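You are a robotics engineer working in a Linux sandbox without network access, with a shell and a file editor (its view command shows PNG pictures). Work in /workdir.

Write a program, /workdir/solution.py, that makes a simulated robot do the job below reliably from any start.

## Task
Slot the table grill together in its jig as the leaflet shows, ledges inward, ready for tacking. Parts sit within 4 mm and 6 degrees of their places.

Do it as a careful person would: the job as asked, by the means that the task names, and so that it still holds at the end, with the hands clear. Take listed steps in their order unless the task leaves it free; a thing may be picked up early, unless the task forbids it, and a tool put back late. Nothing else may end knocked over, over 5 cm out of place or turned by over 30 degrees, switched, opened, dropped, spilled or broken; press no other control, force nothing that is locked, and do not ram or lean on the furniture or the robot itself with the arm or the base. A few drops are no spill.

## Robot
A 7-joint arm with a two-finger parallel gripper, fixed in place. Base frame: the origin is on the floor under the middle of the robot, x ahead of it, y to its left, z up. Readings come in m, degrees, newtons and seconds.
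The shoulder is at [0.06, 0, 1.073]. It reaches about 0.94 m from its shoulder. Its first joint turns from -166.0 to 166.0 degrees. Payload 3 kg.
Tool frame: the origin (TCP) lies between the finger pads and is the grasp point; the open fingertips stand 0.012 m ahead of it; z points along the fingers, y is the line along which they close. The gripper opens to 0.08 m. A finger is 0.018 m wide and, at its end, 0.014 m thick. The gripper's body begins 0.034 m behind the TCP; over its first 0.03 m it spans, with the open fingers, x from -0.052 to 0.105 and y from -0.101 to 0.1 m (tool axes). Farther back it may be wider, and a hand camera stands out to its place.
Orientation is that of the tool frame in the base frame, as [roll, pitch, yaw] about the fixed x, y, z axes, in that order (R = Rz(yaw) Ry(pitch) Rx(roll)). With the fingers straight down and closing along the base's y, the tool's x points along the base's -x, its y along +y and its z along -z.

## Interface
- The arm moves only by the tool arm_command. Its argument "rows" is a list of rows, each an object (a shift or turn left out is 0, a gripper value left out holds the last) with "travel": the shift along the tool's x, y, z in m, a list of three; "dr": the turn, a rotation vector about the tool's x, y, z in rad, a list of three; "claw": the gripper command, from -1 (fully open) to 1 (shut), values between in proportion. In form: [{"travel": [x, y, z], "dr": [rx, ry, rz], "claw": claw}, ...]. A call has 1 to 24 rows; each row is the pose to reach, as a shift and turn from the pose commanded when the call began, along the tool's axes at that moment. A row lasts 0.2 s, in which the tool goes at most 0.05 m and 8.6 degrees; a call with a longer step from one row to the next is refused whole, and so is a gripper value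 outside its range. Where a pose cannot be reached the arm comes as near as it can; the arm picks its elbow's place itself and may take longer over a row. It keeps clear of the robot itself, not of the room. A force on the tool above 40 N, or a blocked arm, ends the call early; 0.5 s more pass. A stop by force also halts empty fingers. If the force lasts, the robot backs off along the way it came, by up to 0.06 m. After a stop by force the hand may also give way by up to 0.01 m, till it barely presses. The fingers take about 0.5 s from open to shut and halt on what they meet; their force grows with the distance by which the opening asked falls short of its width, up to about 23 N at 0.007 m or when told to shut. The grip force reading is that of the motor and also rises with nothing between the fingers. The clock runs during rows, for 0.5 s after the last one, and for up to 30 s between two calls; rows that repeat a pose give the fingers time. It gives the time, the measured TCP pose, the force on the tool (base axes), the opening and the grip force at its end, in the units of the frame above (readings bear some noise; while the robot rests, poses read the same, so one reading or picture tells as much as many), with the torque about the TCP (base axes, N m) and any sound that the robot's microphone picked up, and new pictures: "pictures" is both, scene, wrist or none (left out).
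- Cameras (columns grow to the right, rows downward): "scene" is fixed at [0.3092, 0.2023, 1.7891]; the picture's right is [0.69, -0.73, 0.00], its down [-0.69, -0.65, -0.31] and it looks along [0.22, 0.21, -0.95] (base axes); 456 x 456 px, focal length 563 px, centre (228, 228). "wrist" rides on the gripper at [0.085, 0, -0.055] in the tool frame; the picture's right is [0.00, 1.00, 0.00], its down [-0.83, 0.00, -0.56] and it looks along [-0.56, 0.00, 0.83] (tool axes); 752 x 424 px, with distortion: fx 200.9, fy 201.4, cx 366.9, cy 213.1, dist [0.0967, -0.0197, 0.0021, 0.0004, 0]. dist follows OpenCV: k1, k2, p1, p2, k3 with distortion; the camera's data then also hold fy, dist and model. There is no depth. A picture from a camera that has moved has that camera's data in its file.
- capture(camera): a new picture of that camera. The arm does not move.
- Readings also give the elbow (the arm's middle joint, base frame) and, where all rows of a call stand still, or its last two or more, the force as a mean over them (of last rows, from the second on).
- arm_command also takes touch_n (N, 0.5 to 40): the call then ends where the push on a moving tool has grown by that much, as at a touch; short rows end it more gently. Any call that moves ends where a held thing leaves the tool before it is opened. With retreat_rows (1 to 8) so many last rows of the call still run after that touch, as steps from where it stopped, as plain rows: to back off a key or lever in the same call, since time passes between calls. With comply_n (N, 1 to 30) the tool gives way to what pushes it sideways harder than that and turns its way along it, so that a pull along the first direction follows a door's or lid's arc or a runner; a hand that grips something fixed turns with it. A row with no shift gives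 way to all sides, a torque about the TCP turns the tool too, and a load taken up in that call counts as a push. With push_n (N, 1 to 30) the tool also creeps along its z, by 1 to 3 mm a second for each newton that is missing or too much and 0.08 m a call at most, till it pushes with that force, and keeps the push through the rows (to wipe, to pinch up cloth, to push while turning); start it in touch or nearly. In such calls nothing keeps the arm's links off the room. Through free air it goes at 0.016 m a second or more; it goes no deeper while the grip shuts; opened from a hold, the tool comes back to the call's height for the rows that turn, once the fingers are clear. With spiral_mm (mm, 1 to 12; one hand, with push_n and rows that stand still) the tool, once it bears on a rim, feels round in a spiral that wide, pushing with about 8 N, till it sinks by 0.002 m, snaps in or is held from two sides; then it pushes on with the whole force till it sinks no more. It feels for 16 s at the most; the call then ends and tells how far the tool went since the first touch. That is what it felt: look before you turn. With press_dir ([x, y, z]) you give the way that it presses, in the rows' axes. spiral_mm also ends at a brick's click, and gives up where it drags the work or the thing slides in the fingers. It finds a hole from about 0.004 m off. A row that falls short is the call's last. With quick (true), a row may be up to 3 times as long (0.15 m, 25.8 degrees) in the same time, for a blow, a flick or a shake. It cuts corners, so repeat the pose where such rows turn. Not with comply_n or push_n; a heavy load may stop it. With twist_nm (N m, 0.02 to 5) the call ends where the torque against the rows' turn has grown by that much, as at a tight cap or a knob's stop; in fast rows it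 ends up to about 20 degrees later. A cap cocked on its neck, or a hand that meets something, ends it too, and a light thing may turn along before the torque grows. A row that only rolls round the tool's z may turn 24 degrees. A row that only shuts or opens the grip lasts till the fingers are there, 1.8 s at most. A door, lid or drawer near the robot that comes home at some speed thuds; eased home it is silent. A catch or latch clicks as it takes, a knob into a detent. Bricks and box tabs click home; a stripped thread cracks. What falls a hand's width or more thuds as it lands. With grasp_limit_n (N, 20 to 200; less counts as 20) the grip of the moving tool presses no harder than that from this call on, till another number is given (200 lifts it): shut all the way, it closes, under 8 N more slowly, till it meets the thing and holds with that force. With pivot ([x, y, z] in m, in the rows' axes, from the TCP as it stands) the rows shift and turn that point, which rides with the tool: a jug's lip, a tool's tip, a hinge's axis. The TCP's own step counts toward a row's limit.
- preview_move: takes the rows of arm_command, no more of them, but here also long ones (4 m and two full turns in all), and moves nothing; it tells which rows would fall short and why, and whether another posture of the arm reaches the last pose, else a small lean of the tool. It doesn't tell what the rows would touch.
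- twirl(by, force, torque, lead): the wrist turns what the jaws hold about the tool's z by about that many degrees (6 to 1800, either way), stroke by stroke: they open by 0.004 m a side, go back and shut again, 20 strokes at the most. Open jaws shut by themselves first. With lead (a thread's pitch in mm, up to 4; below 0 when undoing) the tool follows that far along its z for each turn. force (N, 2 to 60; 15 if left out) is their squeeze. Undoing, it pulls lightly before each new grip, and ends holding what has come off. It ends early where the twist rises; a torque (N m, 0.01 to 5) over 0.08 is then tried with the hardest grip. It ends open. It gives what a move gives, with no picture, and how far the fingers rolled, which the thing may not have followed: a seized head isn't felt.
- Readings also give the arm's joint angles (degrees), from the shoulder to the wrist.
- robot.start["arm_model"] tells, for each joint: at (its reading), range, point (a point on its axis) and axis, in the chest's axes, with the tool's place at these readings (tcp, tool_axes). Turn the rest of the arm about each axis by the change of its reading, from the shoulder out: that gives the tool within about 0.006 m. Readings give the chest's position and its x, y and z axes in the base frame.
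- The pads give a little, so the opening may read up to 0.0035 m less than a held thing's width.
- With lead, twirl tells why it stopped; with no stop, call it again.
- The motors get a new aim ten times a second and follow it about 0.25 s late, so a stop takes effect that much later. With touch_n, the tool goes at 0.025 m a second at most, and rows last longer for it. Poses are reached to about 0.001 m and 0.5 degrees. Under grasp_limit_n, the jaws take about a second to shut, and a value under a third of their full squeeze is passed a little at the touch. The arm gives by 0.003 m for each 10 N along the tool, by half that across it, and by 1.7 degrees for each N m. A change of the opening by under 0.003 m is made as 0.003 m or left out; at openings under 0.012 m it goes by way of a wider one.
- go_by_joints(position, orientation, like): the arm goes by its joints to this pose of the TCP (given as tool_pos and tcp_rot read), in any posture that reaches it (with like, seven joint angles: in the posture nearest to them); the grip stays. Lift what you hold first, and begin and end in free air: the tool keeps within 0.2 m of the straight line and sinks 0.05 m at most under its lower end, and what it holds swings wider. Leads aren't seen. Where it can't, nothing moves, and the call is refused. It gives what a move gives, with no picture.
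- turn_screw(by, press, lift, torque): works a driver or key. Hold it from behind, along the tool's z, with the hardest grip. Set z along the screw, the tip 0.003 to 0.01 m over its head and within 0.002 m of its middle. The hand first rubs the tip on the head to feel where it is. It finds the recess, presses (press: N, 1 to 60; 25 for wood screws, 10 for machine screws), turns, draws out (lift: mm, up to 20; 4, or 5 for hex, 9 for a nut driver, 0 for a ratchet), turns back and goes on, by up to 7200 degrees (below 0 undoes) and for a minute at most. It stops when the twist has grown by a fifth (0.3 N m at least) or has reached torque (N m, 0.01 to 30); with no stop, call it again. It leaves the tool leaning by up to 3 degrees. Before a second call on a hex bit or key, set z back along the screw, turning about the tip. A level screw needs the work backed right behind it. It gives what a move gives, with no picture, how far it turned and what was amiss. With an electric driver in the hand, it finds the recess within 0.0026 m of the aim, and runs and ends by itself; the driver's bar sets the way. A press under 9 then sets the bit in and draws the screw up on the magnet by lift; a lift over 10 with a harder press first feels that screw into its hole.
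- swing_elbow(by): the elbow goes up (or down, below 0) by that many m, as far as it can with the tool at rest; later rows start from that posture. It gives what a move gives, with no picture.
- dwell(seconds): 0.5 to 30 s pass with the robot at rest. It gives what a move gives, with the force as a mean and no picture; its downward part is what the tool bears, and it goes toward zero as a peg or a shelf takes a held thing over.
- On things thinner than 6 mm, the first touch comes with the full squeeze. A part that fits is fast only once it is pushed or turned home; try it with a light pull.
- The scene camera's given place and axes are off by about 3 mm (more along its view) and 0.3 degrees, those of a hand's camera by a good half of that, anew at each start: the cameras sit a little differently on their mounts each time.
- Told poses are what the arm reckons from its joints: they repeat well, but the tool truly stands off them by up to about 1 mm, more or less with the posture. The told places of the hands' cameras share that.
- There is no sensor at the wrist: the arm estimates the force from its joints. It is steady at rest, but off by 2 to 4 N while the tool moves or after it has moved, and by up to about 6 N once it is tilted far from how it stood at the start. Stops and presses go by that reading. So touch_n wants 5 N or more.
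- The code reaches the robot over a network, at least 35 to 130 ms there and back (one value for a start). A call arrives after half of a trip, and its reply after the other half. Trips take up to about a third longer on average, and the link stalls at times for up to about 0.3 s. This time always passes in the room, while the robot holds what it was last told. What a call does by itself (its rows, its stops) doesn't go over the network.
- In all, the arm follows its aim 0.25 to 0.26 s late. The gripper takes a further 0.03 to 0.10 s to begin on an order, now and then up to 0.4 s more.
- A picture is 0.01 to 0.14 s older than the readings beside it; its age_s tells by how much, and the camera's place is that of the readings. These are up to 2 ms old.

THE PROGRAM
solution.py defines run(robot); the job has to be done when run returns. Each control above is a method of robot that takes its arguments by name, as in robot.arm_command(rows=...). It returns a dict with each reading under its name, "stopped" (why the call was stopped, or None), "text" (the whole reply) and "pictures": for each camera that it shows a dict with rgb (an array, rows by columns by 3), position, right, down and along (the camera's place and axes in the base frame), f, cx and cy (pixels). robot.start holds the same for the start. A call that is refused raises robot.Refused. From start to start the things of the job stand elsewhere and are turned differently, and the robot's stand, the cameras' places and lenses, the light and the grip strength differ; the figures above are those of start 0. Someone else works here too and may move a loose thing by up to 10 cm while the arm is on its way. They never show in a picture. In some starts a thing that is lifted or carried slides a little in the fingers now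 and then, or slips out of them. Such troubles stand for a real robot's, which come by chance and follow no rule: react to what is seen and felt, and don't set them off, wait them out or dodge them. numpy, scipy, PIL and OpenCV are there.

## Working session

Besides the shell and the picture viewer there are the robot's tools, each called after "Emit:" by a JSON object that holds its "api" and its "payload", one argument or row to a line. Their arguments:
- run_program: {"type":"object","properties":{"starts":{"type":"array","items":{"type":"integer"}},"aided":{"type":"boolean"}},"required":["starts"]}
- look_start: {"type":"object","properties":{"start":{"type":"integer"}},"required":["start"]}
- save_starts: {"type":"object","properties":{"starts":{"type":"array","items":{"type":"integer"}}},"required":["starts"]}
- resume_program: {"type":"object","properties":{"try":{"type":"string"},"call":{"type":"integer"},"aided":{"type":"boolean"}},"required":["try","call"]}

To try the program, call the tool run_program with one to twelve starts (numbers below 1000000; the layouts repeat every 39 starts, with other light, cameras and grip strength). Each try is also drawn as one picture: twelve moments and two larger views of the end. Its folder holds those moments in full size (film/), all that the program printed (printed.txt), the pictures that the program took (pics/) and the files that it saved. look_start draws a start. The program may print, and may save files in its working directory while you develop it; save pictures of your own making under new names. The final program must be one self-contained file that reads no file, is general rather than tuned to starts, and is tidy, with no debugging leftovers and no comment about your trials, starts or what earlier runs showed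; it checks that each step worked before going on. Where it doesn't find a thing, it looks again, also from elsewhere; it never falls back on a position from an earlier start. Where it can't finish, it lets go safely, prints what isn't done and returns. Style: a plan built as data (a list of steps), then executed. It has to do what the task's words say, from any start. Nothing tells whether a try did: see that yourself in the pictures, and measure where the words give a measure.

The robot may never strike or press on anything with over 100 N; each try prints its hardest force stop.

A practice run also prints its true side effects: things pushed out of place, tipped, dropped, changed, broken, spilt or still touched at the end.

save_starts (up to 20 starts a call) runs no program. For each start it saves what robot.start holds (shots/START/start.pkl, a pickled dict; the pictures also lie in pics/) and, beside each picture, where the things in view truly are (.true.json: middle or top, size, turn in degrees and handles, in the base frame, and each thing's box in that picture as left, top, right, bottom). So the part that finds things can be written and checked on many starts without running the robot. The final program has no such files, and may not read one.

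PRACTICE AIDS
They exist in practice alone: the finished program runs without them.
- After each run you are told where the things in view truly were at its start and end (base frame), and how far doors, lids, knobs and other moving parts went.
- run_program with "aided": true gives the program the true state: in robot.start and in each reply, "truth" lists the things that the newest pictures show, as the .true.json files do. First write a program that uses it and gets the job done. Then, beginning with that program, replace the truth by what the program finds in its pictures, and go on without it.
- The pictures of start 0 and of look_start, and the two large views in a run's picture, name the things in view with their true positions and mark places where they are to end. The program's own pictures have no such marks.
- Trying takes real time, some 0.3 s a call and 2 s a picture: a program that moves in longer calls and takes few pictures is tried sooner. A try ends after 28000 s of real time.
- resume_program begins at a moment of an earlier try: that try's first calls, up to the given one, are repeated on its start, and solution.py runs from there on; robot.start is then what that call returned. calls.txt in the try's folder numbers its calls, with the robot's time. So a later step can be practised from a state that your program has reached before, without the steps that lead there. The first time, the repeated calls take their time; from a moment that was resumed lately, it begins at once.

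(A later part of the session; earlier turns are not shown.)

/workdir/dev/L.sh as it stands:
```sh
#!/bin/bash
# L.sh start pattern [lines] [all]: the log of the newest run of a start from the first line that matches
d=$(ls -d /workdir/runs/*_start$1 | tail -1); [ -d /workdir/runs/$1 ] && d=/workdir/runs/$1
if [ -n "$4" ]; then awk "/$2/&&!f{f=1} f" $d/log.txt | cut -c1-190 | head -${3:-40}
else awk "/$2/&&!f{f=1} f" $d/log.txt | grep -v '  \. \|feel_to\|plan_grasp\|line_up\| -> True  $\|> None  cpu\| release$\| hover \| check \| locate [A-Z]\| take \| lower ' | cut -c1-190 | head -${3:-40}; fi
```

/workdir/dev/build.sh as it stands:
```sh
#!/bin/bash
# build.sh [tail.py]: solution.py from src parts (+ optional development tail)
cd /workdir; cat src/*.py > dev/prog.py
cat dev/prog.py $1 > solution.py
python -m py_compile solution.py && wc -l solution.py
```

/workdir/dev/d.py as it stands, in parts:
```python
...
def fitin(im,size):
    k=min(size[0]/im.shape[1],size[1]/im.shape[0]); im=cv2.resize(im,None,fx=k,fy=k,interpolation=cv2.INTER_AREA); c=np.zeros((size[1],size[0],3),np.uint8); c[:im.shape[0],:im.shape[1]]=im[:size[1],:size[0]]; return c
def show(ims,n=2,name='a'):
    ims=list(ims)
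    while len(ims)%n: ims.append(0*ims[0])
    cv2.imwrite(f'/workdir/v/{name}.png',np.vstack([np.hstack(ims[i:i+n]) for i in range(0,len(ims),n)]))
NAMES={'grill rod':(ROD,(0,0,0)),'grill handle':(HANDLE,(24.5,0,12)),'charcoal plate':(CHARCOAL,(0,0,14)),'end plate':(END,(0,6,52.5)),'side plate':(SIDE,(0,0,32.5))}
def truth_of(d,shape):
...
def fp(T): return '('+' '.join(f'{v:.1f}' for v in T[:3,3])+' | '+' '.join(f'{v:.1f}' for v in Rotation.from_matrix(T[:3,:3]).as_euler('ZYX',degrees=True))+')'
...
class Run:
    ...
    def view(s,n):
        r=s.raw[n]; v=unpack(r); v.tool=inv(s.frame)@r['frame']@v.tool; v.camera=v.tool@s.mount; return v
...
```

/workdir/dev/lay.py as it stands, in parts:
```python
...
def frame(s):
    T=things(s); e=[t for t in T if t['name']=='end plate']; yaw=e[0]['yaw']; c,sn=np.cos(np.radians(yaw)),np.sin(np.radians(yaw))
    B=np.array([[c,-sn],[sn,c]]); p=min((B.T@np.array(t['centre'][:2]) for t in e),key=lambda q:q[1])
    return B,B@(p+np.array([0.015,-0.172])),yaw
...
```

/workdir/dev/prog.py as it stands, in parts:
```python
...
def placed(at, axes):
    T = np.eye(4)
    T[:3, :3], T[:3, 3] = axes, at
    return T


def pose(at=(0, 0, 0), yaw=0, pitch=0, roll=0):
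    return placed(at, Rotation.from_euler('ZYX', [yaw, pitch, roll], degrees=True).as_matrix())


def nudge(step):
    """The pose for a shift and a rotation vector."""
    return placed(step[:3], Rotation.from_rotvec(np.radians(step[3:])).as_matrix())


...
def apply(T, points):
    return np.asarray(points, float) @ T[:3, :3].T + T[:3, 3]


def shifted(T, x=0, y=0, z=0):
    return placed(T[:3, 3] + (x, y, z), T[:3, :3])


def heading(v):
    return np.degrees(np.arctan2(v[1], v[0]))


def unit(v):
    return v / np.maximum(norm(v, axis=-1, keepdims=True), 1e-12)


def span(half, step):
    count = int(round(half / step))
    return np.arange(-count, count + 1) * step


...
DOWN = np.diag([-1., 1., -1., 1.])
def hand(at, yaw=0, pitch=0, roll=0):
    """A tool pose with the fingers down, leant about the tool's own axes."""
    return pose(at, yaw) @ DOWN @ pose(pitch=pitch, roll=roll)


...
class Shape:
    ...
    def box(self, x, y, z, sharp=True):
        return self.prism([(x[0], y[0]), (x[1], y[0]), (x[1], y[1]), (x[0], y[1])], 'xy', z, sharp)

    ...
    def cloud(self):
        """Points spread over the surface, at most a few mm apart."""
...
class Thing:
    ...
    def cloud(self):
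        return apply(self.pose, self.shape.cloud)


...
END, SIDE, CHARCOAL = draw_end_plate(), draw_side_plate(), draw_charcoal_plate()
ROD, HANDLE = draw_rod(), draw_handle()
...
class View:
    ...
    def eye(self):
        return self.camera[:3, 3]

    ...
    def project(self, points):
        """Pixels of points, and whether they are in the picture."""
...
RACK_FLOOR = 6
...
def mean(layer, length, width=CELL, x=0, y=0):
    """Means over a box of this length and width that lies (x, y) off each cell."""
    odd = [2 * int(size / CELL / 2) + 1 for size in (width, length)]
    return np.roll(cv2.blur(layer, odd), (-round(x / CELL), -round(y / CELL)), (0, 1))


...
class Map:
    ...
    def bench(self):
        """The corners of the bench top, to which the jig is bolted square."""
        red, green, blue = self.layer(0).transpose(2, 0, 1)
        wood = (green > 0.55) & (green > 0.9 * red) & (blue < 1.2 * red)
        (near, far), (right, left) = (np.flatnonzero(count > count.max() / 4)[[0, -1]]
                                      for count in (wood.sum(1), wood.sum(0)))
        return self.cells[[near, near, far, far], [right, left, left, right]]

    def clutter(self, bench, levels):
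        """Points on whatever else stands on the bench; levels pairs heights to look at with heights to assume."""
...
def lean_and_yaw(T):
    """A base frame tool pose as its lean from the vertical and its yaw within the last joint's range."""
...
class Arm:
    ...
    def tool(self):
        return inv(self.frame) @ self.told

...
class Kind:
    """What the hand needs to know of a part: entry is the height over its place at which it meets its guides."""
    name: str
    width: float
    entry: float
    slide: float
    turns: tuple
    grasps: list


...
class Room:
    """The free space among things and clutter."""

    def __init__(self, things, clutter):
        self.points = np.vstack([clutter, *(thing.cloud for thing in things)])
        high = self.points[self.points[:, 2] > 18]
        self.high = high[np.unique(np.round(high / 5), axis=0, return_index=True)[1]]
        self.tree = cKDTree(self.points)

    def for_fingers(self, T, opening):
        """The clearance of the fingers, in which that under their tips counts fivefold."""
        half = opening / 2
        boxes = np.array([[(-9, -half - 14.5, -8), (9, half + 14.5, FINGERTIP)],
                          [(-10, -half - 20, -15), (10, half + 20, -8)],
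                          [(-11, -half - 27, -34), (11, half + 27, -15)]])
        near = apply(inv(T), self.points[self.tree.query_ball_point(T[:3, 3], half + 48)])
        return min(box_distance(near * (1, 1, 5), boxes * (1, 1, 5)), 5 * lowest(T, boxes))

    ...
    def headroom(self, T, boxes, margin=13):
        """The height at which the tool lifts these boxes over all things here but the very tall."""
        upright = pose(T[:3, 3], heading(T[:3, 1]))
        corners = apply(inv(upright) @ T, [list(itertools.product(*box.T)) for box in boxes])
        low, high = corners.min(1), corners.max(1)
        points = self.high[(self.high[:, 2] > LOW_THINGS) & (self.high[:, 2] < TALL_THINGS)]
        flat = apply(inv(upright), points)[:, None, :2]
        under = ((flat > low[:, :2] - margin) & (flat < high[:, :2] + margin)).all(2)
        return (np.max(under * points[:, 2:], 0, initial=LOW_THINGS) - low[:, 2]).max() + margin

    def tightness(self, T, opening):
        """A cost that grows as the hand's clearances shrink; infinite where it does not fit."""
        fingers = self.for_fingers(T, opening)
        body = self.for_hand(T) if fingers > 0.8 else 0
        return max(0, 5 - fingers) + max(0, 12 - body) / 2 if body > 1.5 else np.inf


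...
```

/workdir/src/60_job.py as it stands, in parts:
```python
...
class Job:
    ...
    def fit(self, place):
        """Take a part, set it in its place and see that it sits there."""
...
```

```bash
cd /workdir; cat runs/019_start37/printed.txt | head -40; dev/L.sh 019_start37 'Slipped' 120 2>/dev/null | grep -v ' look ' | head -90; ls runs/019_start37 runs/019_start37/film
```

```text
clear the jig: the rod is not where it was
clear the jig: the part slipped out of the fingers
fit rod 1: the part slipped out of the fingers
fit the right handle: the part slipped out of the fingers
fit the right handle: there is no room to grasp the handle
fit the right handle: there is no room to grasp the handle
fit the right handle: there is no room to grasp the handle
fit the right handle: there is no room to grasp the handle
fit the right handle: there is no room to grasp the handle
fit the right handle: there is no room to grasp the handle
fit the right handle: there is no room to grasp the handle
fit the right handle: there is no room to grasp the handle
Not done: fit the right handle, fit the left handle
time 1553.8 cpu 431 views 261 calls 669
 214.5 c75    put !! Slipped the part slipped out of the fingers
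 214.5 c75   lay_aside !! Slipped the part slipped out of the fingers
 214.5 c75  clear_jig !! Slipped the part slipped out of the fingers
 214.5 c75  survey
 214.5 c75   check_grill
 216.9 c77   elbow [26.1, 29.2, -46.5, 122.1, 33.2, 41.3, -61.3] -> [10.0, 23.4, -30.0, 123.0, 19.6, 37.6, -52.4] None tool(-29.8 -34.9 134.7 | 18.7 -0.6 0.0) lag 0.9
 271.3 c109   strays ROD [-30.2 -34.2] [ROD(-2.0 6.1 13.5 | 23.7 -0.5 -0.0)s1.00, ROD(-2.2 6.0 13.7 | 23.7 -0.7 0.0)s1.00, ROD(-2.2 6.0 13.7 | 23.7 -0.7 0.0)s1.00]
 271.3 c109  take_stock [v33, v34, v35, v36, v37, v38, v39, v40, v41, v42, v43, v44, v45, v46, v47, v48] -> None 
              JIG(0.0 0.0 0.0 | 0.0 0.0 0.0)s0.00
              PLATE_RACK(-19.7 228.6 0.0 | 0.1 0.0 0.0)s0.34
              ROD_RACK(-125.4 -235.3 0.5 | 0.0 -0.1 0.0)s0.33
              END(-20.0 159.9 6.8 | -0.2 0.0 -0.1)s0.54
              END(-20.3 203.2 6.9 | -0.1 0.1 -0.1)s0.44
              SIDE(-20.0 254.2 6.7 | 0.0 0.0 -0.2)s0.44
              SIDE(-20.1 298.0 7.1 | 0.1 0.0 0.8)s0.43
              ROD(-122.1 -12.4 5.7 | 100.9 0.6 0.0)s1.00
              ROD(-125.8 -194.1 20.2 | -0.4 0.2 0.0)s1.00
              ROD(-126.0 -234.1 20.1 | -0.3 0.2 0.0)s1.00
              ROD(-93.6 -393.5 5.3 | 105.4 0.2 0.0)s1.00
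              HANDLE(-211.7 -75.1 0.5 | -2.6 -0.1 -0.1)s0.37
              HANDLE(-164.4 125.8 0.3 | 122.6 -0.1 0.1)s0.35
              CHARCOAL(99.3 -258.6 -0.2 | 68.3 0.0 -0.3)s0.60
              ROD(-2.0 6.1 13.5 | 23.7 -0.5 -0.0)s1.00 cpu 44
 271.3 c109 clear_jig
 308.0 c113   pick ROD(-0.6 6.9 12.0 | 23.7 -1.4 0.0)s1.00 G(12.0 0.0 9.5 | 0.0 0.0 0.0) o22 c2.9
 322.8 c118  lay_aside
 322.8 c118   put ROD(-125.4 -155.3 20.5 | 0.0 -0.1 0.0)s0.00 8
 327.0 c120     read_grip -> None ROD(13.8 -0.0 9.5 | -180.0 -0.0 -180.0)s0.00 true-seen [-0.5  0.3 -2.3] tilt 2 
 341.8 c126    elbow [15.6, 28.6, -50.4, 125.1, 34.4, 41.0, -58.5] -> [0.0, 22.1, -34.4, 126.1, 20.7, 37.2, -49.3] None tool(-111.3 -155.3 135.0 | 0.0 -0.0 0.1) lag 0.4
 348.1 c130   pick ROD(-122.5 -12.4 5.9 | 100.9 0.2 0.0)s1.00 G(24.0 0.0 7.9 | 0.0 0.0 0.0) o22 c1.7
 358.6 c132       STOP stopped in row 9: touch tool(-126.8 11.4 13.3 | 100.8 0.3 -0.0) F [-1.2, 1.1, 1.3] gap 22.2 []
 359.9 c133  lay_aside
 359.9 c133   put ROD(-125.4 -275.3 20.5 | 0.0 -0.1 0.0)s0.00 8
 365.6 c135     read_grip -> None ROD(24.1 0.0 7.5 | 180.0 0.2 180.0)s0.00 true-seen [ 0.2  0.5 -0.1] tilt 91 
 373.9 c141 fit END(0.0 -80.0 8.0 | 0.0 0.0 0.0)s0.00
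 377.2 c143    elbow [-9.3, 36.2, -37.1, 106.6, 28.9, 47.1, -61.7] -> [-27.1, 30.9, -17.3, 107.5, 12.5, 43.6, -51.5] None tool(-101.7 -275.7 134.2 | 0.3 0.3 0.0) lag 1.4
 385.9 c147   pick END(-19.9 159.9 7.1 | -0.1 -0.2 -0.2)s0.54 G(0.0 0.0 84.0 | 0.0 0.0 0.0) o16 c0.0
 395.0 c150  put END(0.0 -80.0 8.0 | 0.0 0.0 0.0)s0.00 14 None
 399.2 c152    read_grip -> None END(-0.4 0.0 84.6 | 180.0 0.2 180.0)s0.00 true-seen [-0.2 -0.3  0.5] tilt 0 
 404.2 c154        STOP stopped in row 10: touch tool(-0.2 -80.4 93.9 | -0.2 -0.1 0.1) F [-0.7, 0.0, -0.4] gap 2.7 []
 409.8 c158   inspect END(0.0 -80.0 8.0 | 0.0 0.0 0.0)s0.00 [v58] -> END(0.1 -79.7 9.1 | -0.2 -0.0 -3.1)s0.57 OK 
 409.8 c158 fit END(0.0 80.0 8.0 | 180.0 0.0 0.0)s0.00
 417.4 c162   pick END(-20.1 203.1 7.2 | -0.1 -0.0 -0.1)s0.44 G(0.0 0.0 84.0 | 180.0 0.0 0.0) o16 c0.1
 432.8 c167  put END(0.0 80.0 8.0 | 180.0 0.0 0.0)s0.00 14 None
 441.1 c170    read_grip -> None END(0.4 0.0 84.0 | 0.0 0.2 180.0)s0.00 true-seen [ 0.2  0.2 -0.3] tilt 0 
 447.0 c173        STOP stopped in row 10: touch tool(0.6 80.0 92.9 | 0.1 -0.0 0.2) F [-0.3, 0.2, -0.3] gap 2.7 []
 452.5 c177   inspect END(0.0 80.0 8.0 | 180.0 0.0 0.0)s0.00 [v62] -> END(-0.9 80.1 9.3 | -179.9 -0.2 -2.9)s0.52 OK 
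 452.5 c177 fit SIDE(60.0 0.0 48.0 | 90.0 0.0 0.0)s0.00
 460.0 c181   pick SIDE(-19.7 253.8 7.0 | -0.0 -0.1 -0.2)s0.44 G(0.0 0.0 44.0 | 0.0 0.0 0.0) o16 c0.0
 470.6 c184  put SIDE(60.0 0.0 48.0 | 90.0 0.0 0.0)s0.00 65 <bound method Job.mesh_side_plate of <<run_path>.Job object at 0x7fd3175b9fd0>>
 475.9 c186    read_grip -> None SIDE(-0.8 0.0 44.2 | 180.0 0.0 180.0)s0.00 true-seen [-0.7  0.1 -0.5] tilt 0 
 475.9 c186   mesh_side_plate (60.0 0.0 48.0 | 90.0 0.0 0.0)
 487.9 c192   mesh_side_plate -> [ 0.3 -0.6 -0.2]  
 490.9 c193        STOP stopped in row 10: touch tool(60.4 -1.0 93.1 | 90.0 -0.0 -0.0) F [-0.6, 2.6, -1.0] gap 2.7 []
 496.4 c197   inspect SIDE(60.0 0.0 48.0 | 90.0 0.0 0.0)s0.00 [v66] -> SIDE(60.4 -0.3 49.0 | 90.1 0.0 -0.2)s0.61 OK 
 496.4 c197 fit SIDE(-60.0 0.0 48.0 | 90.0 0.0 0.0)s0.00
 504.8 c201   pick SIDE(-19.6 297.2 6.7 | 0.0 0.2 0.1)s0.43 G(0.0 0.0 44.0 | 0.0 0.0 0.0) o16 c0.0
 521.6 c206  put SIDE(-60.0 0.0 48.0 | 90.0 0.0 0.0)s0.00 65 <bound method Job.mesh_side_plate of <<run_path>.Job object at 0x7fd3175b9fd0>>
 527.0 c208    read_grip -> None SIDE(-0.6 -0.0 44.5 | -180.0 -0.0 -180.0)s0.00 true-seen [-0.3 -0.5 -0.3] tilt 0 
 527.0 c208   mesh_side_plate (-60.0 0.0 48.0 | 90.0 0.0 0.0)
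 534.4 c211   mesh_side_plate -> [-0.  0. -0.]  
 537.3 c212        STOP stopped in row 10: touch tool(-60.2 -0.8 93.1 | 90.0 0.2 0.1) F [-0.4, 0.9, -1.5] gap 2.7 []
 542.8 c216   inspect SIDE(-60.0 0.0 48.0 | 90.0 0.0 0.0)s0.00 [v70] -> SIDE(-60.5 -0.8 48.8 | 90.2 -0.0 0.1)s0.62 OK 
 542.8 c216 fit CHARCOAL(0.0 0.0 53.0 | 90.0 0.0 0.0)s0.00
 549.5 c220   pick CHARCOAL(99.1 -259.4 0.5 | 68.3 -0.3 -0.0)s0.60 G(0.0 0.0 30.0 | 0.0 0.0 0.0) o22 c0.0
 557.3 c223  put CHARCOAL(0.0 0.0 53.0 | 90.0 0.0 0.0)s0.00 60 <bound method Job.dip_charcoal_plate of <<run_path>.Job object at 0x7fd3175b9fd0>>
 565.0 c226    read_grip -> None CHARCOAL(-0.7 0.3 30.1 | 179.9 -0.4 179.7)s0.46 true-seen [-0.1 -0.4 -0.7] tilt 0 
 565.0 c226   dip_charcoal_plate (0.0 0.0 53.0 | -90.0 0.0 0.0)
 575.6 c231   dip_charcoal_plate -> [ 0.  0. -0.]  
 578.5 c232        STOP stopped in row 11: touch tool(-0.5 1.1 83.3 | -90.2 -0.4 0.0) F [-0.8, 0.3, 1.3] gap 3.5 []
 584.9 c237   inspect CHARCOAL(0.0 0.0 53.0 | 90.0 0.0 0.0)s0.00 [v74] -> CHARCOAL(-0.2 0.7 53.9 | 89.9 0.7 0.1)s0.57 OK 
 584.9 c237 fit ROD(0.0 -56.0 109.0 | 0.0 0.0 0.0)s0.00
 594.8 c241   pick ROD(-124.4 -155.4 20.1 | -0.1 -0.2 0.0)s0.00 G(0.0 0.0 1.3 | 0.0 0.0 0.0) o22 c0.0
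 603.8 c244  put ROD(0.0 -56.0 109.0 | 0.0 0.0 0.0)s0.00 10 None
 606.6 c245       STOP stopped in row 11: the held thing left the tool tool(-81.7 -120.7 138.6 | -0.2 -0.2 -0.2) F [0.0, 0.2, 1.5] gap 0.0 ['heard: thud']
 606.6 c245  put !! Slipped the part slipped out of the fingers
runs/019_start37:
calls.txt
film
film.png
log.txt
pics
printed.txt
solution.py
views.pkl

runs/019_start37/film:
00_0s.png
01_29s.png
02_71s.png
03_151s.png
04_243s.png
05_359s.png
06_501s.png
07_696s.png
08_973s.png
09_1142s.png
10_1340s.png
11_1554s.png
```

View /workdir/start0/pics/000_scene.png

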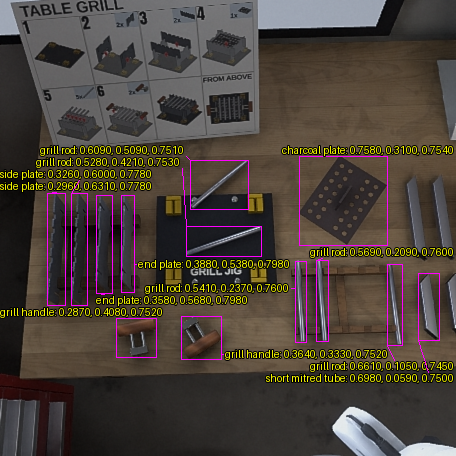

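```bash
cd /workdir; dev/L.sh 019_start37 'fit HANDLE' 120 2>/dev/null | grep -v ' look ' | head -42; cat > dev/a_.py <<'E'
from d import *
r=Run('019_start37'); n=len(r.raw)-1
print([t for t in r.raw[n]['truth'] if 'handle' in t['name']])
ims=[fitin(cv2.convertScaleAbs(r.view(k).rgb[:,:,::-1],alpha=1.4),(752,424)) for k in (n-40,n-30,n-1,n)]
for k in range(n-42,n+1): print(k,r.raw[k]['stack'],fp(r.view(k).tool@DOWN)) if 'locate' in r.raw[k]['stack'] else 0
show(ims)
E
cd dev; rm -f ../v/a.png; python a_.py
```

```text
 852.5 c353 fit HANDLE(0.0 -80.0 89.0 | -90.0 0.0 0.0)s0.00
 859.2 c357   pick HANDLE(-163.7 126.0 0.3 | 122.5 -0.1 -0.0)s0.30 G(19.5 0.0 14.5 | 0.0 0.0 0.0) o40 c0.0
 870.4 c360  put HANDLE(0.0 -80.0 89.0 | -90.0 0.0 0.0)s0.00 24 None
 873.1 c361       STOP stopped in row 9: the held thing left the tool tool(-144.9 101.1 139.0 | 86.8 -0.2 0.4) F [-1.7, -0.9, 2.0] gap 0.0 ['heard: thud']
 873.1 c361  put !! Slipped the part slipped out of the fingers
 873.1 c361 fit !! Slipped the part slipped out of the fingers
 873.1 c361 survey
 873.1 c361  check_grill
 880.2 c365   inspect ROD(0.0 -56.0 109.0 | 0.0 0.0 0.0)s0.00 [v115, v116] -> ROD(-1.3 -56.2 109.1 | -0.2 -0.3 0.0)s0.72 OK 
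 880.2 c365   inspect ROD(0.0 -28.0 109.0 | 0.0 0.0 0.0)s0.00 [v115, v116] -> ROD(1.8 -28.1 109.0 | -0.5 0.1 0.0)s0.74 OK 
 880.2 c365   inspect ROD(0.0 0.0 109.0 | 0.0 0.0 0.0)s0.00 [v115, v116] -> ROD(1.3 -0.1 109.0 | -0.3 1.4 0.0)s0.83 OK 
 880.2 c365   inspect ROD(0.0 28.0 109.0 | 0.0 0.0 0.0)s0.00 [v115, v116] -> ROD(0.7 27.9 107.9 | -0.3 -0.7 0.0)s0.86 OK 
 880.2 c365   inspect ROD(0.0 56.0 109.0 | 0.0 0.0 0.0)s0.00 [v115, v116] -> ROD(-0.0 55.9 108.3 | -0.5 -0.9 0.0)s0.88 OK 
 940.3 c398   strays HANDLE [-146.1   81.4] [HANDLE(-110.3 3.9 4.4 | 99.4 -1.3 -8.4)s0.56, HANDLE(-113.6 3.1 27.6 | 99.1 -0.1 172.2)s0.53, HANDLE(-115.4 4.3 31.6 | 98.3 7.9 166.4)s0.44]
 940.3 c398  take_stock [v117, v118, v119, v120, v121, v122, v123, v124, v125, v126, v127, v128, v129, v130, v131, v132] -> None 
              JIG(0.0 0.0 0.0 | 0.0 0.0 0.0)s0.00
              PLATE_RACK(-19.7 228.6 0.0 | 0.1 0.0 0.0)s0.34
              ROD_RACK(-125.4 -235.3 0.5 | 0.0 -0.1 0.0)s0.33
              END(0.0 -80.0 8.0 | 0.0 0.0 0.0)s0.00
              END(0.0 80.0 8.0 | 180.0 0.0 0.0)s0.00
              SIDE(60.4 -0.3 49.0 | 90.1 0.0 -0.2)s0.61
              SIDE(-60.5 -0.8 48.8 | 90.2 -0.0 0.1)s0.62
              CHARCOAL(-0.2 0.7 53.9 | 89.9 0.7 0.1)s0.57
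              ROD(-1.3 -56.2 109.1 | -0.2 -0.3 0.0)s0.72
              ROD(1.8 -28.1 109.0 | -0.5 0.1 0.0)s0.74
              ROD(1.3 -0.1 109.0 | -0.3 1.4 0.0)s0.83
              ROD(0.7 27.9 107.9 | -0.3 -0.7 0.0)s0.86
              ROD(-0.0 55.9 108.3 | -0.5 -0.9 0.0)s0.88
              HANDLE(-211.8 -71.0 0.1 | 4.8 -0.0 -0.0)s0.40
              HANDLE(-110.3 3.9 4.4 | 99.4 -1.3 -8.4)s0.56 cpu 36
 940.3 c398 fit HANDLE(0.0 -80.0 89.0 | -90.0 0.0 0.0)s0.00
 976.6 c402 fit !! Trouble there is no room to grasp the handle
 976.6 c402 survey
 976.6 c402  check_grill
 985.3 c406   inspect ROD(0.0 -56.0 109.0 | 0.0 0.0 0.0)s0.00 [v135, v136] -> ROD(-1.0 -55.8 109.8 | -0.1 -0.4 0.0)s0.71 OK 
 985.3 c406   inspect ROD(0.0 -28.0 109.0 | 0.0 0.0 0.0)s0.00 [v135, v136] -> ROD(2.0 -28.0 109.4 | -0.5 0.2 -0.0)s0.75 OK 
 985.3 c406   inspect ROD(0.0 0.0 109.0 | 0.0 0.0 0.0)s0.00 [v135, v136] -> ROD(1.5 -0.2 108.5 | -0.2 0.6 -0.0)s0.74 OK 
 985.3 c406   inspect ROD(0.0 28.0 109.0 | 0.0 0.0 0.0)s0.00 [v135, v136] -> ROD(0.5 27.8 107.9 | -0.0 -0.2 0.0)s0.58 OK 
 985.3 c406   inspect ROD(0.0 56.0 109.0 | 0.0 0.0 0.0)s0.00 [v135, v136] -> ROD(-0.0 55.9 107.9 | -0.0 0.0 0.0)s0.86 OK 
1033.2 c431  take_stock [v137, v138, v139, v140, v141, v142, v143, v144, v145, v146, v147, v148] -> None 
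              JIG(0.0 0.0 0.0 | 0.0 0.0 0.0)s0.00
              PLATE_RACK(-19.7 228.6 0.0 | 0.1 0.0 0.0)s0.34
[{'name': 'grill handle', 'centre': [0.509, -0.133, 0.754], 'size': [0.061, 0.07, 0.024], 'yaw': 99.0, 'tilt': 172, 'foot_top_z': [0.737, 0.772]}, {'name': 'grill handle', 'centre': [0.437, -0.229, 0.752], 'size': [0.061, 0.07, 0.024], 'yaw': 5.0, 'tilt': 0, 'foot_top_z': [0.74, 0.764]}]
229 ['fit', 'take', 'locate'] (-166.6 -5.1 146.2 | 98.4 -0.1 -0.2)
230 ['fit', 'take', 'locate'] (-57.8 11.1 146.1 | 98.4 -0.1 -0.2)
245 ['fit', 'take', 'locate'] (-166.1 -5.5 146.5 | 98.3 -0.3 0.0)
246 ['fit', 'take', 'locate'] (-57.3 11.4 146.7 | 98.3 -0.2 0.0)
```

View /workdir/runs/019_start37/film.png

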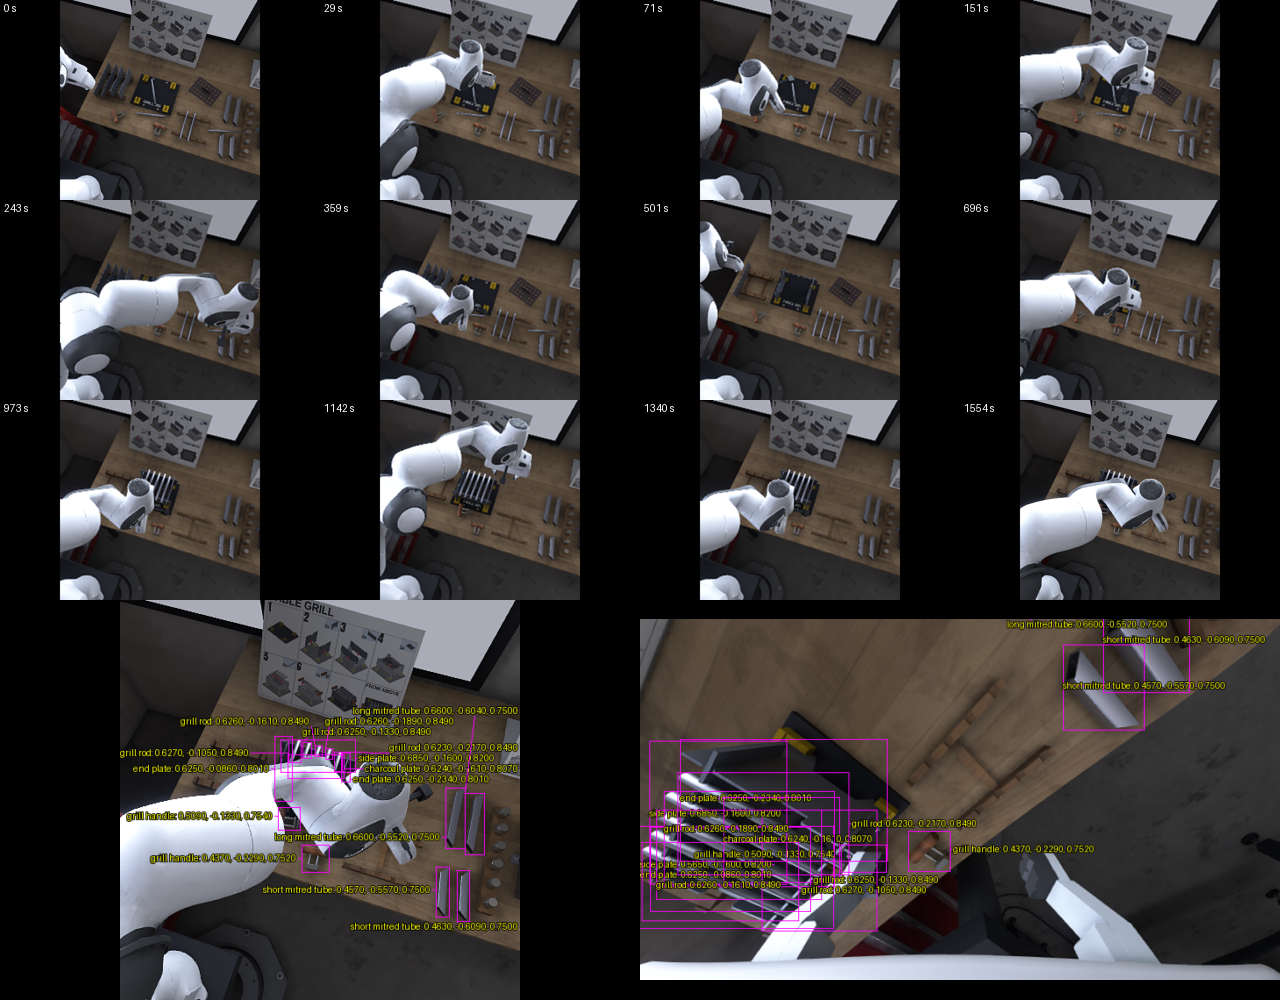

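```bash
cd /workdir; for d in runs/01[3-9]_*; do [ -f $d/log.txt ] || continue; n=$(grep -c ' pick [A-Z]' $d/log.txt); echo "$d picks $n: $(awk '/ pick [A-Z]/{match($0,/pick [A-Z]+/); k=substr($0,RSTART+5,RLENGTH-5)} /left the tool/{match($0,/tool\([^|]*/); printf "%s%s) ", k, substr($0,RSTART+4,RLENGTH-4)}' $d/log.txt)"; done
```

```text
runs/013_start0 picks 7: CHARCOAL(0.3 -0.7 173.6 ) 
runs/014_start1 picks 4: 
runs/014_start2 picks 4: 
runs/014_start3 picks 6: CHARCOAL(87.1 -247.1 56.6 ) 
runs/015_start1 picks 2: ROD(-125.7 -234.4 40.5 ) 
runs/015_start2 picks 5: ROD(-157.2 -156.3 37.8 ) SIDE(35.8 76.4 181.3 ) 
runs/015_start4 picks 11: 
runs/015_start5 picks 14: 
runs/016_start4 picks 14: ROD(32.1 -69.4 163.7 ) 
runs/016_start5 picks 14: 
runs/017_start10 picks 5: 
runs/017_start11 picks 4: 
runs/017_start12 picks 2: 
runs/017_start13 picks 16: END(-18.7 199.5 127.1 ) HANDLE(-133.4 7.0 148.8 ) 
runs/017_start6 picks 15: 
runs/017_start7 picks 1: 
runs/017_start8 picks 2: 
runs/017_start9 picks 17: HANDLE(-168.7 54.4 56.6 ) ROD(-122.1 -151.1 95.4 ) 
runs/018_start10 picks 19: SIDE(-12.3 227.1 97.3 ) ROD(-80.4 -366.7 83.4 ) HANDLE(-182.0 -25.2 93.4 ) 
runs/018_start11 picks 14: 
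runs/018_start22 picks 12: 
runs/018_start24 picks 14: END(-18.1 126.6 137.7 ) SIDE(-21.0 203.5 107.4 ) 
runs/018_start28 picks 6: 
runs/018_start7 picks 21: 
runs/018_start8 picks 17: 
runs/019_start22 picks 16: 
runs/019_start24 picks 18: 
runs/019_start28 picks 0: 
runs/019_start35 picks 15: 
runs/019_start36 picks 13: 
runs/019_start37 picks 15: ROD(-29.9 -34.1 57.8 ) ROD(-81.7 -120.7 138.6 ) HANDLE(-144.9 101.1 139.0 ) 
runs/019_start38 picks 1: 
runs/019_start7 picks 20: 
```

```bash
cd /workdir; cat > dev/a_.py <<'E'
from d import *
r=Run('019_start37')
ims=[]
def crop(v,at,h=45):
    p=v.project(np.array(at,float))[0].astype(int); return fitin(cv2.convertScaleAbs(cv2.resize(v.rgb[max(p[1]-h,0):p[1]+h,max(p[0]-h,0):p[0]+h,::-1],None,fx=4,fy=4,interpolation=cv2.INTER_CUBIC),alpha=1.8),(300,300))
for n in (133,134,117,118,120,149,150,229): ims.append(crop(r.view(n),(-113,20,14)))
ks=[k for k in range(len(r.raw)) if r.raw[k]['t']>852 and 'locate' in r.raw[k]['stack']][:2]
for n in ks: ims.append(crop(r.view(n),(-172,140,14)))
for n in (117,127): ims.append(crop(r.view(n),(-190,-70,14)))
show(ims,4)
E
cd dev; rm -f ../v/a.png; python a_.py
```

```text
(no output)
```

View /workdir/v/a.png

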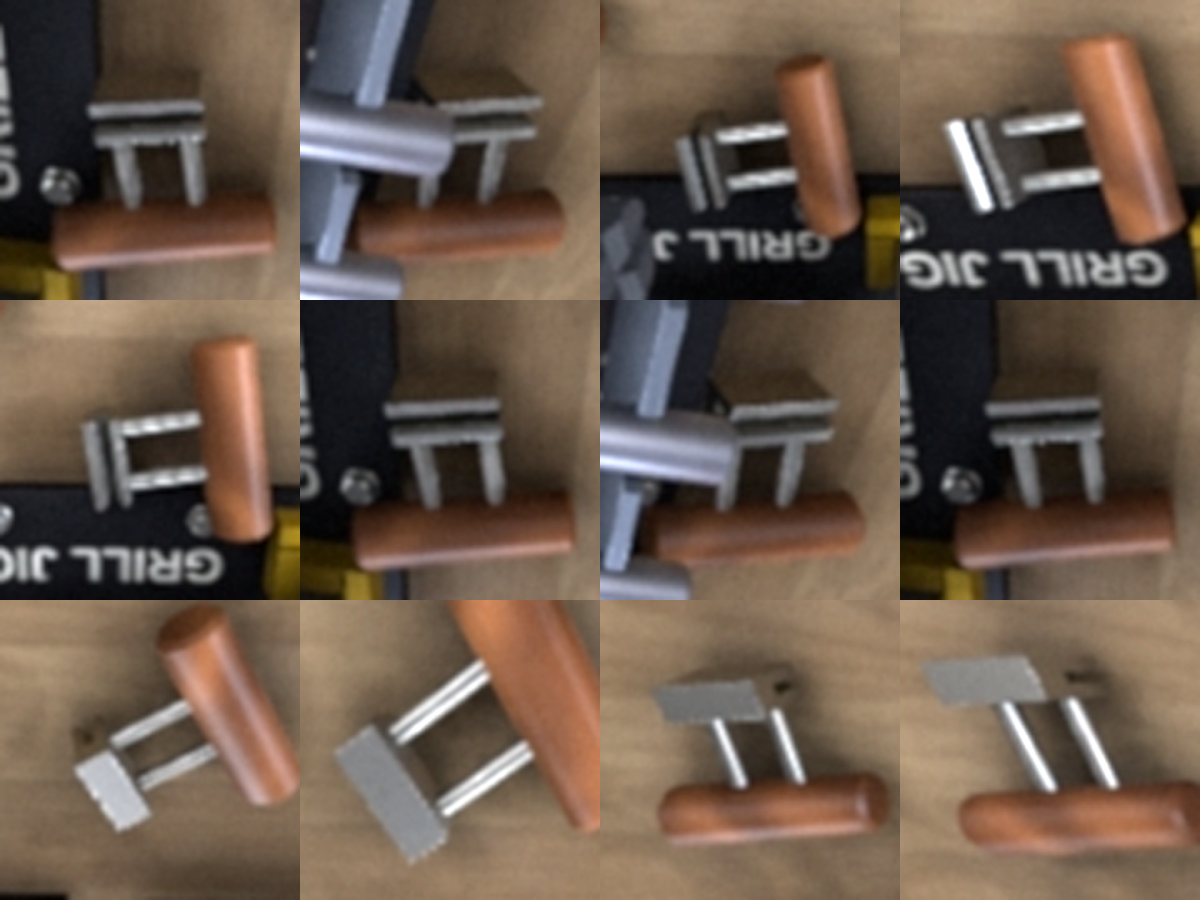

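```bash
cd /workdir; rm -rf src_v2; cp -r src src_v2; cat > src/50_grasps.py <<'E'
# ---------------------------------------------------------------- grasps and the room for them

FINGERTIP = 12.3
LOW_THINGS, TALL_THINGS = 29, 170
MOST_LEAN, MOST_TORQUE = 47, 130
AWKWARD, REGRASP = 6, 20
FINGER_BOX = np.array([(-11, -67, -34), (11, 67, FINGERTIP)])
HAND_BOXES = np.array([
    [(-21, -102, -75), (21, 102, -34)], [(-28, -102, -125), (28, 102, -75)],
    [(-55, -18, -82), (0, 18, -44)], [(72, -14, -84), (109, 14, -49)], [(0, -6, -102), (85, 6, -70)],
    [(-46, -92, -165), (46, 46, -110)], [(-60, -60, -300), (60, 60, -165)]], float)


def finger_boxes(opening):
    half = opening / 2
    return np.array([[(-9, -half - 14.5, -8), (9, half + 14.5, FINGERTIP)],
                     [(-10, -half - 20, -15), (10, half + 20, -8)],
                     [(-11, -half - 27, -34), (11, half + 27, -15)]])


def box_distance(points, boxes):
    return min(np.maximum(low - points, points - high).max(1).min(initial=99) for low, high in boxes)


def lowest(T, boxes):
    return (np.minimum(boxes[:, 0] * T[2, :3], boxes[:, 1] * T[2, :3]).sum(1) + T[2, 3]).min()


def way_up(T):
    """The steepest direction in which the fingers can leave what is between them."""
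    return unit((0, 0, 1) - T[2, 1] * T[:3, 1])


@dataclass(eq=False)
class Grasp:
    """A tool pose in a part's frame. The pads close on a width along the site's y, at first askew to it."""
    pose: np.ndarray
    site: np.ndarray
    width: float
    opening: float
    cost: float
    shallow: bool = False
    askew: float = 0

    def closed(self, relative):
        """The part's pose in the tool frame once the pads have closed flat on it."""
        site = relative @ self.site
        x, y = unit(site[:3, 0] * (1, 0, 1)), np.array([0, np.sign(site[1, 1]), 0])
        axes = np.c_[x, y, np.cross(x, y)]
        return placed(-axes @ (inv(site)[:3, 3] * (1, 0, 1)), axes) @ inv(self.site)

    @cached_property
    def grip(self):
        return self.closed(inv(self.pose))


def grasps(site, width, openings, shifts=(0,), pitches=(0,), rolls=(0,), depths=(None,), extra=0):
    """Grasps down along a site's z; a depth is how far the lowest finger corner goes past the site."""
    for opening, shift, pitch, roll, depth, yaw in itertools.product(openings, shifts, pitches, rolls, depths, (0, 180)):
        cost = (shift / 30) ** 2 + (pitch / 12) ** 2 + (roll / 4) ** 2 + (openings[0] - opening) / 6 + yaw / 1800
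        back, past = 0, FINGERTIP
        if depth is not None:
            past = depth - 9 * abs(np.sin(np.radians(pitch))) - (opening / 2 + 14.5) * abs(np.sin(np.radians(roll)))
            back = FINGERTIP - past / np.cos(np.radians(pitch))
            bite = FINGERTIP - back + 9 * abs(np.tan(np.radians(pitch)))
            cost += (depths[0] - depth) / 6 + max(0, 3.5 - bite) * 2 if bite > 1.2 else np.inf
        if cost < np.inf:
            yield Grasp(site @ hand((shift, 0, 0), yaw, pitch, roll) @ pose((0, 0, -back)), site, width, opening,
                        cost + extra, past < 5)


def pinches(site):
    """Grasps of a sheet's edge, out of which the site's z points; askew, they turn the sheet as they close."""
    for bite, pitch, askew, yaw in itertools.product((20, 13, 8), span(30, 15), (*span(50, 10), 57, -57, 63, -63), (0, 180)):
        turn = np.radians(abs(askew))
        opening = max(16, bite * np.tan(turn) + 4 / np.cos(turn) + 4)
        edge = (0, np.sign(askew) * (4 - opening / 2) * min(abs(askew) / 30, 1), FINGERTIP - bite)
        yield Grasp(site @ hand((0, 0, 0), yaw, pitch, askew) @ inv(pose(edge)), site, 3, opening,
                    AWKWARD + (20 - bite) / 4 + (pitch / 20) ** 2 + (askew / 30) ** 2, askew=abs(askew))


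def plate_grasps(site, edges, across):
    """The usual grasp, pinches at edges (x, z, turn), and grasps from edge to edge (x, low z, high z)."""
    yield from grasps(site, 3, (16, 12))
    for (x, z, turn), side in itertools.product(edges, (1, -1)):
        yield from pinches(pose((side * x, 0, z), pitch=side * turn)) if x or side > 0 else ()
    for (x, low, high), roll in itertools.product(across, (90, -90)):
        site = pose((x, 0, (low + high) / 2), roll=roll) @ pose((0, 0, 1.5))
        yield from grasps(site, high - low, (80, high - low + 8), (0,), span(30, 10), (0,), (12, 7.5, 4.4, 2),
                          AWKWARD + abs(x) / 14)


def charcoal_grasps():
    yield from grasps(pose((0, 0, 30)), 4, (22, 14), span(12, 12), span(30, 10), span(20, 4))
    for turn, half in ((0, 56.3), (90, 76.3), (180, 56.3), (270, 76.3)):
        yield from pinches(pose((0, 0, 1.5), turn, roll=90) @ pose((0, 0, half)))


def handle_grasps():
    """By the bars from either side, by the roller's ends, and across the roller."""
    for roll in (0, 180):
        yield from grasps(pose((19.5, 0, 12), roll=roll) @ pose((0, 0, 2.5)), 25, (40, 32), (0,), span(20, 10), span(8, 4))
    for turn in range(0, 360, 10):
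        yield from grasps(pose((44, 0, 11), pitch=turn), 70, (80,), depths=(12, 8, 4), extra=AWKWARD)
    for y, closing, turn in itertools.product((-24, 0, 24), (0, 90), range(0, 360, 15)):
        site = pose((44, y, 11), pitch=closing) @ pose(yaw=90, pitch=turn)
        yield from grasps(site, 22, (32,), depths=(12, 8), extra=AWKWARD + 2)


@dataclass(eq=False)
class Rest:
    """A way to lie: the pose, the regrasps still needed from it, and from how far off a part topples into it."""
    pose: np.ndarray
    regrasps: int
    slack: float


@dataclass(eq=False)
class Kind:
    """What the hand needs to know of a part: entry is the height over its place at which it meets its guides."""
    name: str
    shape: Shape
    weight: float
    entry: float
    slide: float
    turns: tuple
    rests: list
    grasps: list

    def __post_init__(self):
        self.grasps = list(self.grasps)
        self.costs = np.array([grasp.cost for grasp in self.grasps])
        self.poses = np.array([grasp.pose for grasp in self.grasps])

    def ranked(self, T):
        """The grasps of a part at the pose T with their costs, the best first, as far as they come from above."""
        lean = np.degrees(np.arccos(np.clip(-self.poses[:, :3, 2] @ T[2, :3], -1, 1)))
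        torque = self.weight * np.cross(self.shape.middle - self.poses[:, :3, 3], T[2, :3])
        torque = abs(np.sum(torque * self.poses[:, :3, 1], 1))
        costs = self.costs + (np.maximum(lean - 25, 0) / 12) ** 2 + np.maximum(torque - 70, 0) / 15
        return ((costs[i], self.grasps[i]) for i in np.argsort(costs) if lean[i] < MOST_LEAN and torque[i] < MOST_TORQUE)

    def letting_go(self, rest, grip, opening):
        """The pose from which a part so held settles into this rest, with the hand clear of the bench; or None."""
        lean, resting = np.degrees(lean_and_yaw(rest.pose @ inv(grip))[0]), apply(rest.pose, self.shape.cloud)
        for less in np.arange(0, rest.slack + 1, 5):
            P = nudge(np.r_[0, 0, 0, -less * unit(lean)]) @ rest.pose
            points = apply(P, self.shape.cloud)
            foot = points[:, 2] < points[:, 2].min() + 1
            P = shifted(P, *(resting - points)[foot, :2].mean(0), resting[:, 2].min() - points[:, 2].min())
            T = P @ inv(grip)
            fall = max(0, 0.5 - lowest(T, finger_boxes(opening)), 4 - lowest(T, HAND_BOXES))
            torque = self.weight * np.cross(apply(grip, self.shape.middle), T[2, :3])[1]
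            if norm(lean) - less < MOST_LEAN - 4 and fall < 6 and abs(torque) < MOST_TORQUE:
                return shifted(P, z=fall)
        return None

    @cache
    def regrasps(self, grasp):
        """How many more grasps it takes after this one; infinite where the hand runs into the part itself."""
        points = apply(grasp.grip, self.shape.cloud)
        beside = points[abs(points[:, 1]) > grasp.width / 2 + 1]
        if (box_distance(beside, finger_boxes(grasp.opening)) < 0.5
                or box_distance(np.vstack([points, apply(inv(grasp.pose), self.shape.cloud)]), HAND_BOXES) < 1.5):
            return np.inf
        return next((rest.regrasps for rest in self.rests
                     if self.letting_go(rest, grasp.grip, grasp.width + 5) is not None), np.inf)


SHELF_HEIGHT = 25


def plate_rests(middle):
    """Upright in the rack, level on a shelf with the top edge to +y and over its rim, or flat on the bench."""
    level = [pose((0, -middle, 1.5), yaw, roll=roll) for yaw, roll in ((0, -90), (180, 90))]
    return [Rest(pose((0, 0, RACK_FLOOR)), 0, 0), *(Rest(shifted(T, z=SHELF_HEIGHT), 1, 0) for T in level),
            *(Rest(T, 2, 65) for T in level)]


KINDS = {kind.shape: kind for kind in (
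    Kind('end plate', END, 2.5, 14, 32, (0,), plate_rests(56), plate_grasps(
        pose((0, 0, 84)), [(0, 95, 0), (36, 105, 0), (78, 55, 90), (0, 28, 180), (58, 0, 180)], [(0, 28, 95)])),
    Kind('side plate', SIDE, 2.5, 65, 32, (0, 180), plate_rests(31), plate_grasps(
        pose((0, 0, 44)), [(14, 65, 0), (42, 65, 0), (100, 33, 90), (0, 0, 180), (40, 0, 180)],
        [(x, 0, 65) for x in span(42, 14)[::2]])),
    Kind('charcoal plate', CHARCOAL, 2.5, 60, 10, (0, 180), [Rest(np.eye(4), 0, 60)], charcoal_grasps()),
    Kind('rod', ROD, 0.9, 10, 8, (0, 180), [Rest(pose((0, 0, 5)), 0, 20)],
         grasps(np.eye(4), 9.2, (22, 16), (*span(72, 12), 66, -66), span(40, 10), span(6, 3), (11, 7, 4.4, 2.8))),
    Kind('handle', HANDLE, 0.8, 24, 10, (0,),
         [Rest(np.eye(4), 0, 30), Rest(pose((0, 0, 6), pitch=-90), 1, 15), Rest(pose((0, 0, 24), roll=180), 2, 30)],
         handle_grasps()))}


class Room:
    """The free space among things and clutter."""

    def __init__(self, things, clutter):
        self.points = np.vstack([clutter, *(thing.cloud for thing in things)])
        high = self.points[self.points[:, 2] > 10]
        self.high = high[np.unique(np.round(high / 5), axis=0, return_index=True)[1]]
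        self.tree = cKDTree(self.points)

    def for_fingers(self, T, opening):
        """The clearance of the fingers, in which that under their tips counts fivefold."""
        boxes = finger_boxes(opening)
        near = apply(inv(T), self.points[self.tree.query_ball_point(T[:3, 3], opening / 2 + 48)])
        return min(box_distance(near * (1, 1, 5), boxes * (1, 1, 5)), 5 * lowest(T, boxes))

    def for_hand(self, T):
        near = (self.high - T[:3, 3]) @ T[:3, :3]
        near = near[(near[:, 2] < -10) & (abs(near[:, 0] - 25) < 110) & (abs(near[:, 1]) < 125)]
        return min(box_distance(near, HAND_BOXES), lowest(T, HAND_BOXES), 22)

    def for_points(self, points, most=40):
        return self.tree.query(points, distance_upper_bound=most)[0].min()

    def for_part(self, thing):
        return self.for_points(thing.cloud[::3])

    def headroom(self, T, boxes, margin=13):
        """The height at which the tool lifts these boxes over all things here but the very tall."""
        upright = pose(T[:3, 3], heading(T[:3, 1]))
        corners = apply(inv(upright) @ T, [list(itertools.product(*box.T)) for box in boxes])
        low, high = corners.min(1), corners.max(1)
        points = self.high[(self.high[:, 2] > LOW_THINGS) & (self.high[:, 2] < TALL_THINGS)]
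        flat = apply(inv(upright), points)[:, None, :2]
        under = ((flat > low[:, :2] - margin) & (flat < high[:, :2] + margin)).all(2)
        return (np.max(under * points[:, 2:], 0, initial=LOW_THINGS) - low[:, 2]).max() + margin

    def tightness(self, T, opening):
        """A cost that grows as the hand's clearances shrink; infinite where it does not fit."""
        fingers = self.for_fingers(T, opening)
        body = self.for_hand(T) if fingers > 0.8 else 0
        return max(0, 5 - fingers) + max(0, 12 - body) / 2 if body > 1.5 else np.inf


E
dev/build.sh; cat > dev/a_.py <<'E'
import time; t=time.time()
from d import *
print('import',time.time()-t)
for k in KINDS.values():
    t=time.time(); r=[k.regrasps(g) for g in k.grasps[::7]]; print(k.name,len(k.grasps),Counter(r),round(time.time()-t,1),k.shape.middle)
# askew sign check
g=[g for g in KINDS[SIDE].grasps if g.askew==57][:2]
for g in g:
    P=apply(inv(g.pose),SIDE.cloud); P=P[(abs(P[:,0])<9)&(P[:,2]<12.3)]; print(g.opening,P[:,1].min(),P[:,1].max(),P[:,2].min(),inv(g.grip)[:3,3])
E
cd dev; python a_.py
```

```text
2038 solution.py
import 2.3506293296813965
end plate 3828 Counter({2: 225, 0: 175, inf: 115, 1: 32}) 3.6 [-0.11  0.38 56.51]
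side plate 4950 Counter({2: 309, 0: 236, 1: 124, inf: 39}) 4.6 [-0.03 -0.   31.91]
charcoal plate 2724 Counter({0: 390}) 3.2 [-0.  -0.   2.6]
rod 9720 Counter({0: 1253, inf: 136}) 1.5 [-0.02 -0.1  -0.01]
handle 992 Counter({inf: 71, 0: 29, 2: 26, 1: 16}) 0.3 [28.64 -0.04 11.52]
42.141613111398314 -20.779489051979613 15.746188566023992 -10.83591333842558 [23.26  0.   48.97]
42.141613111398314 -21.074713266414307 16.055382348042944 -11.027634184975238 [ 4.74 -0.   48.97]
```

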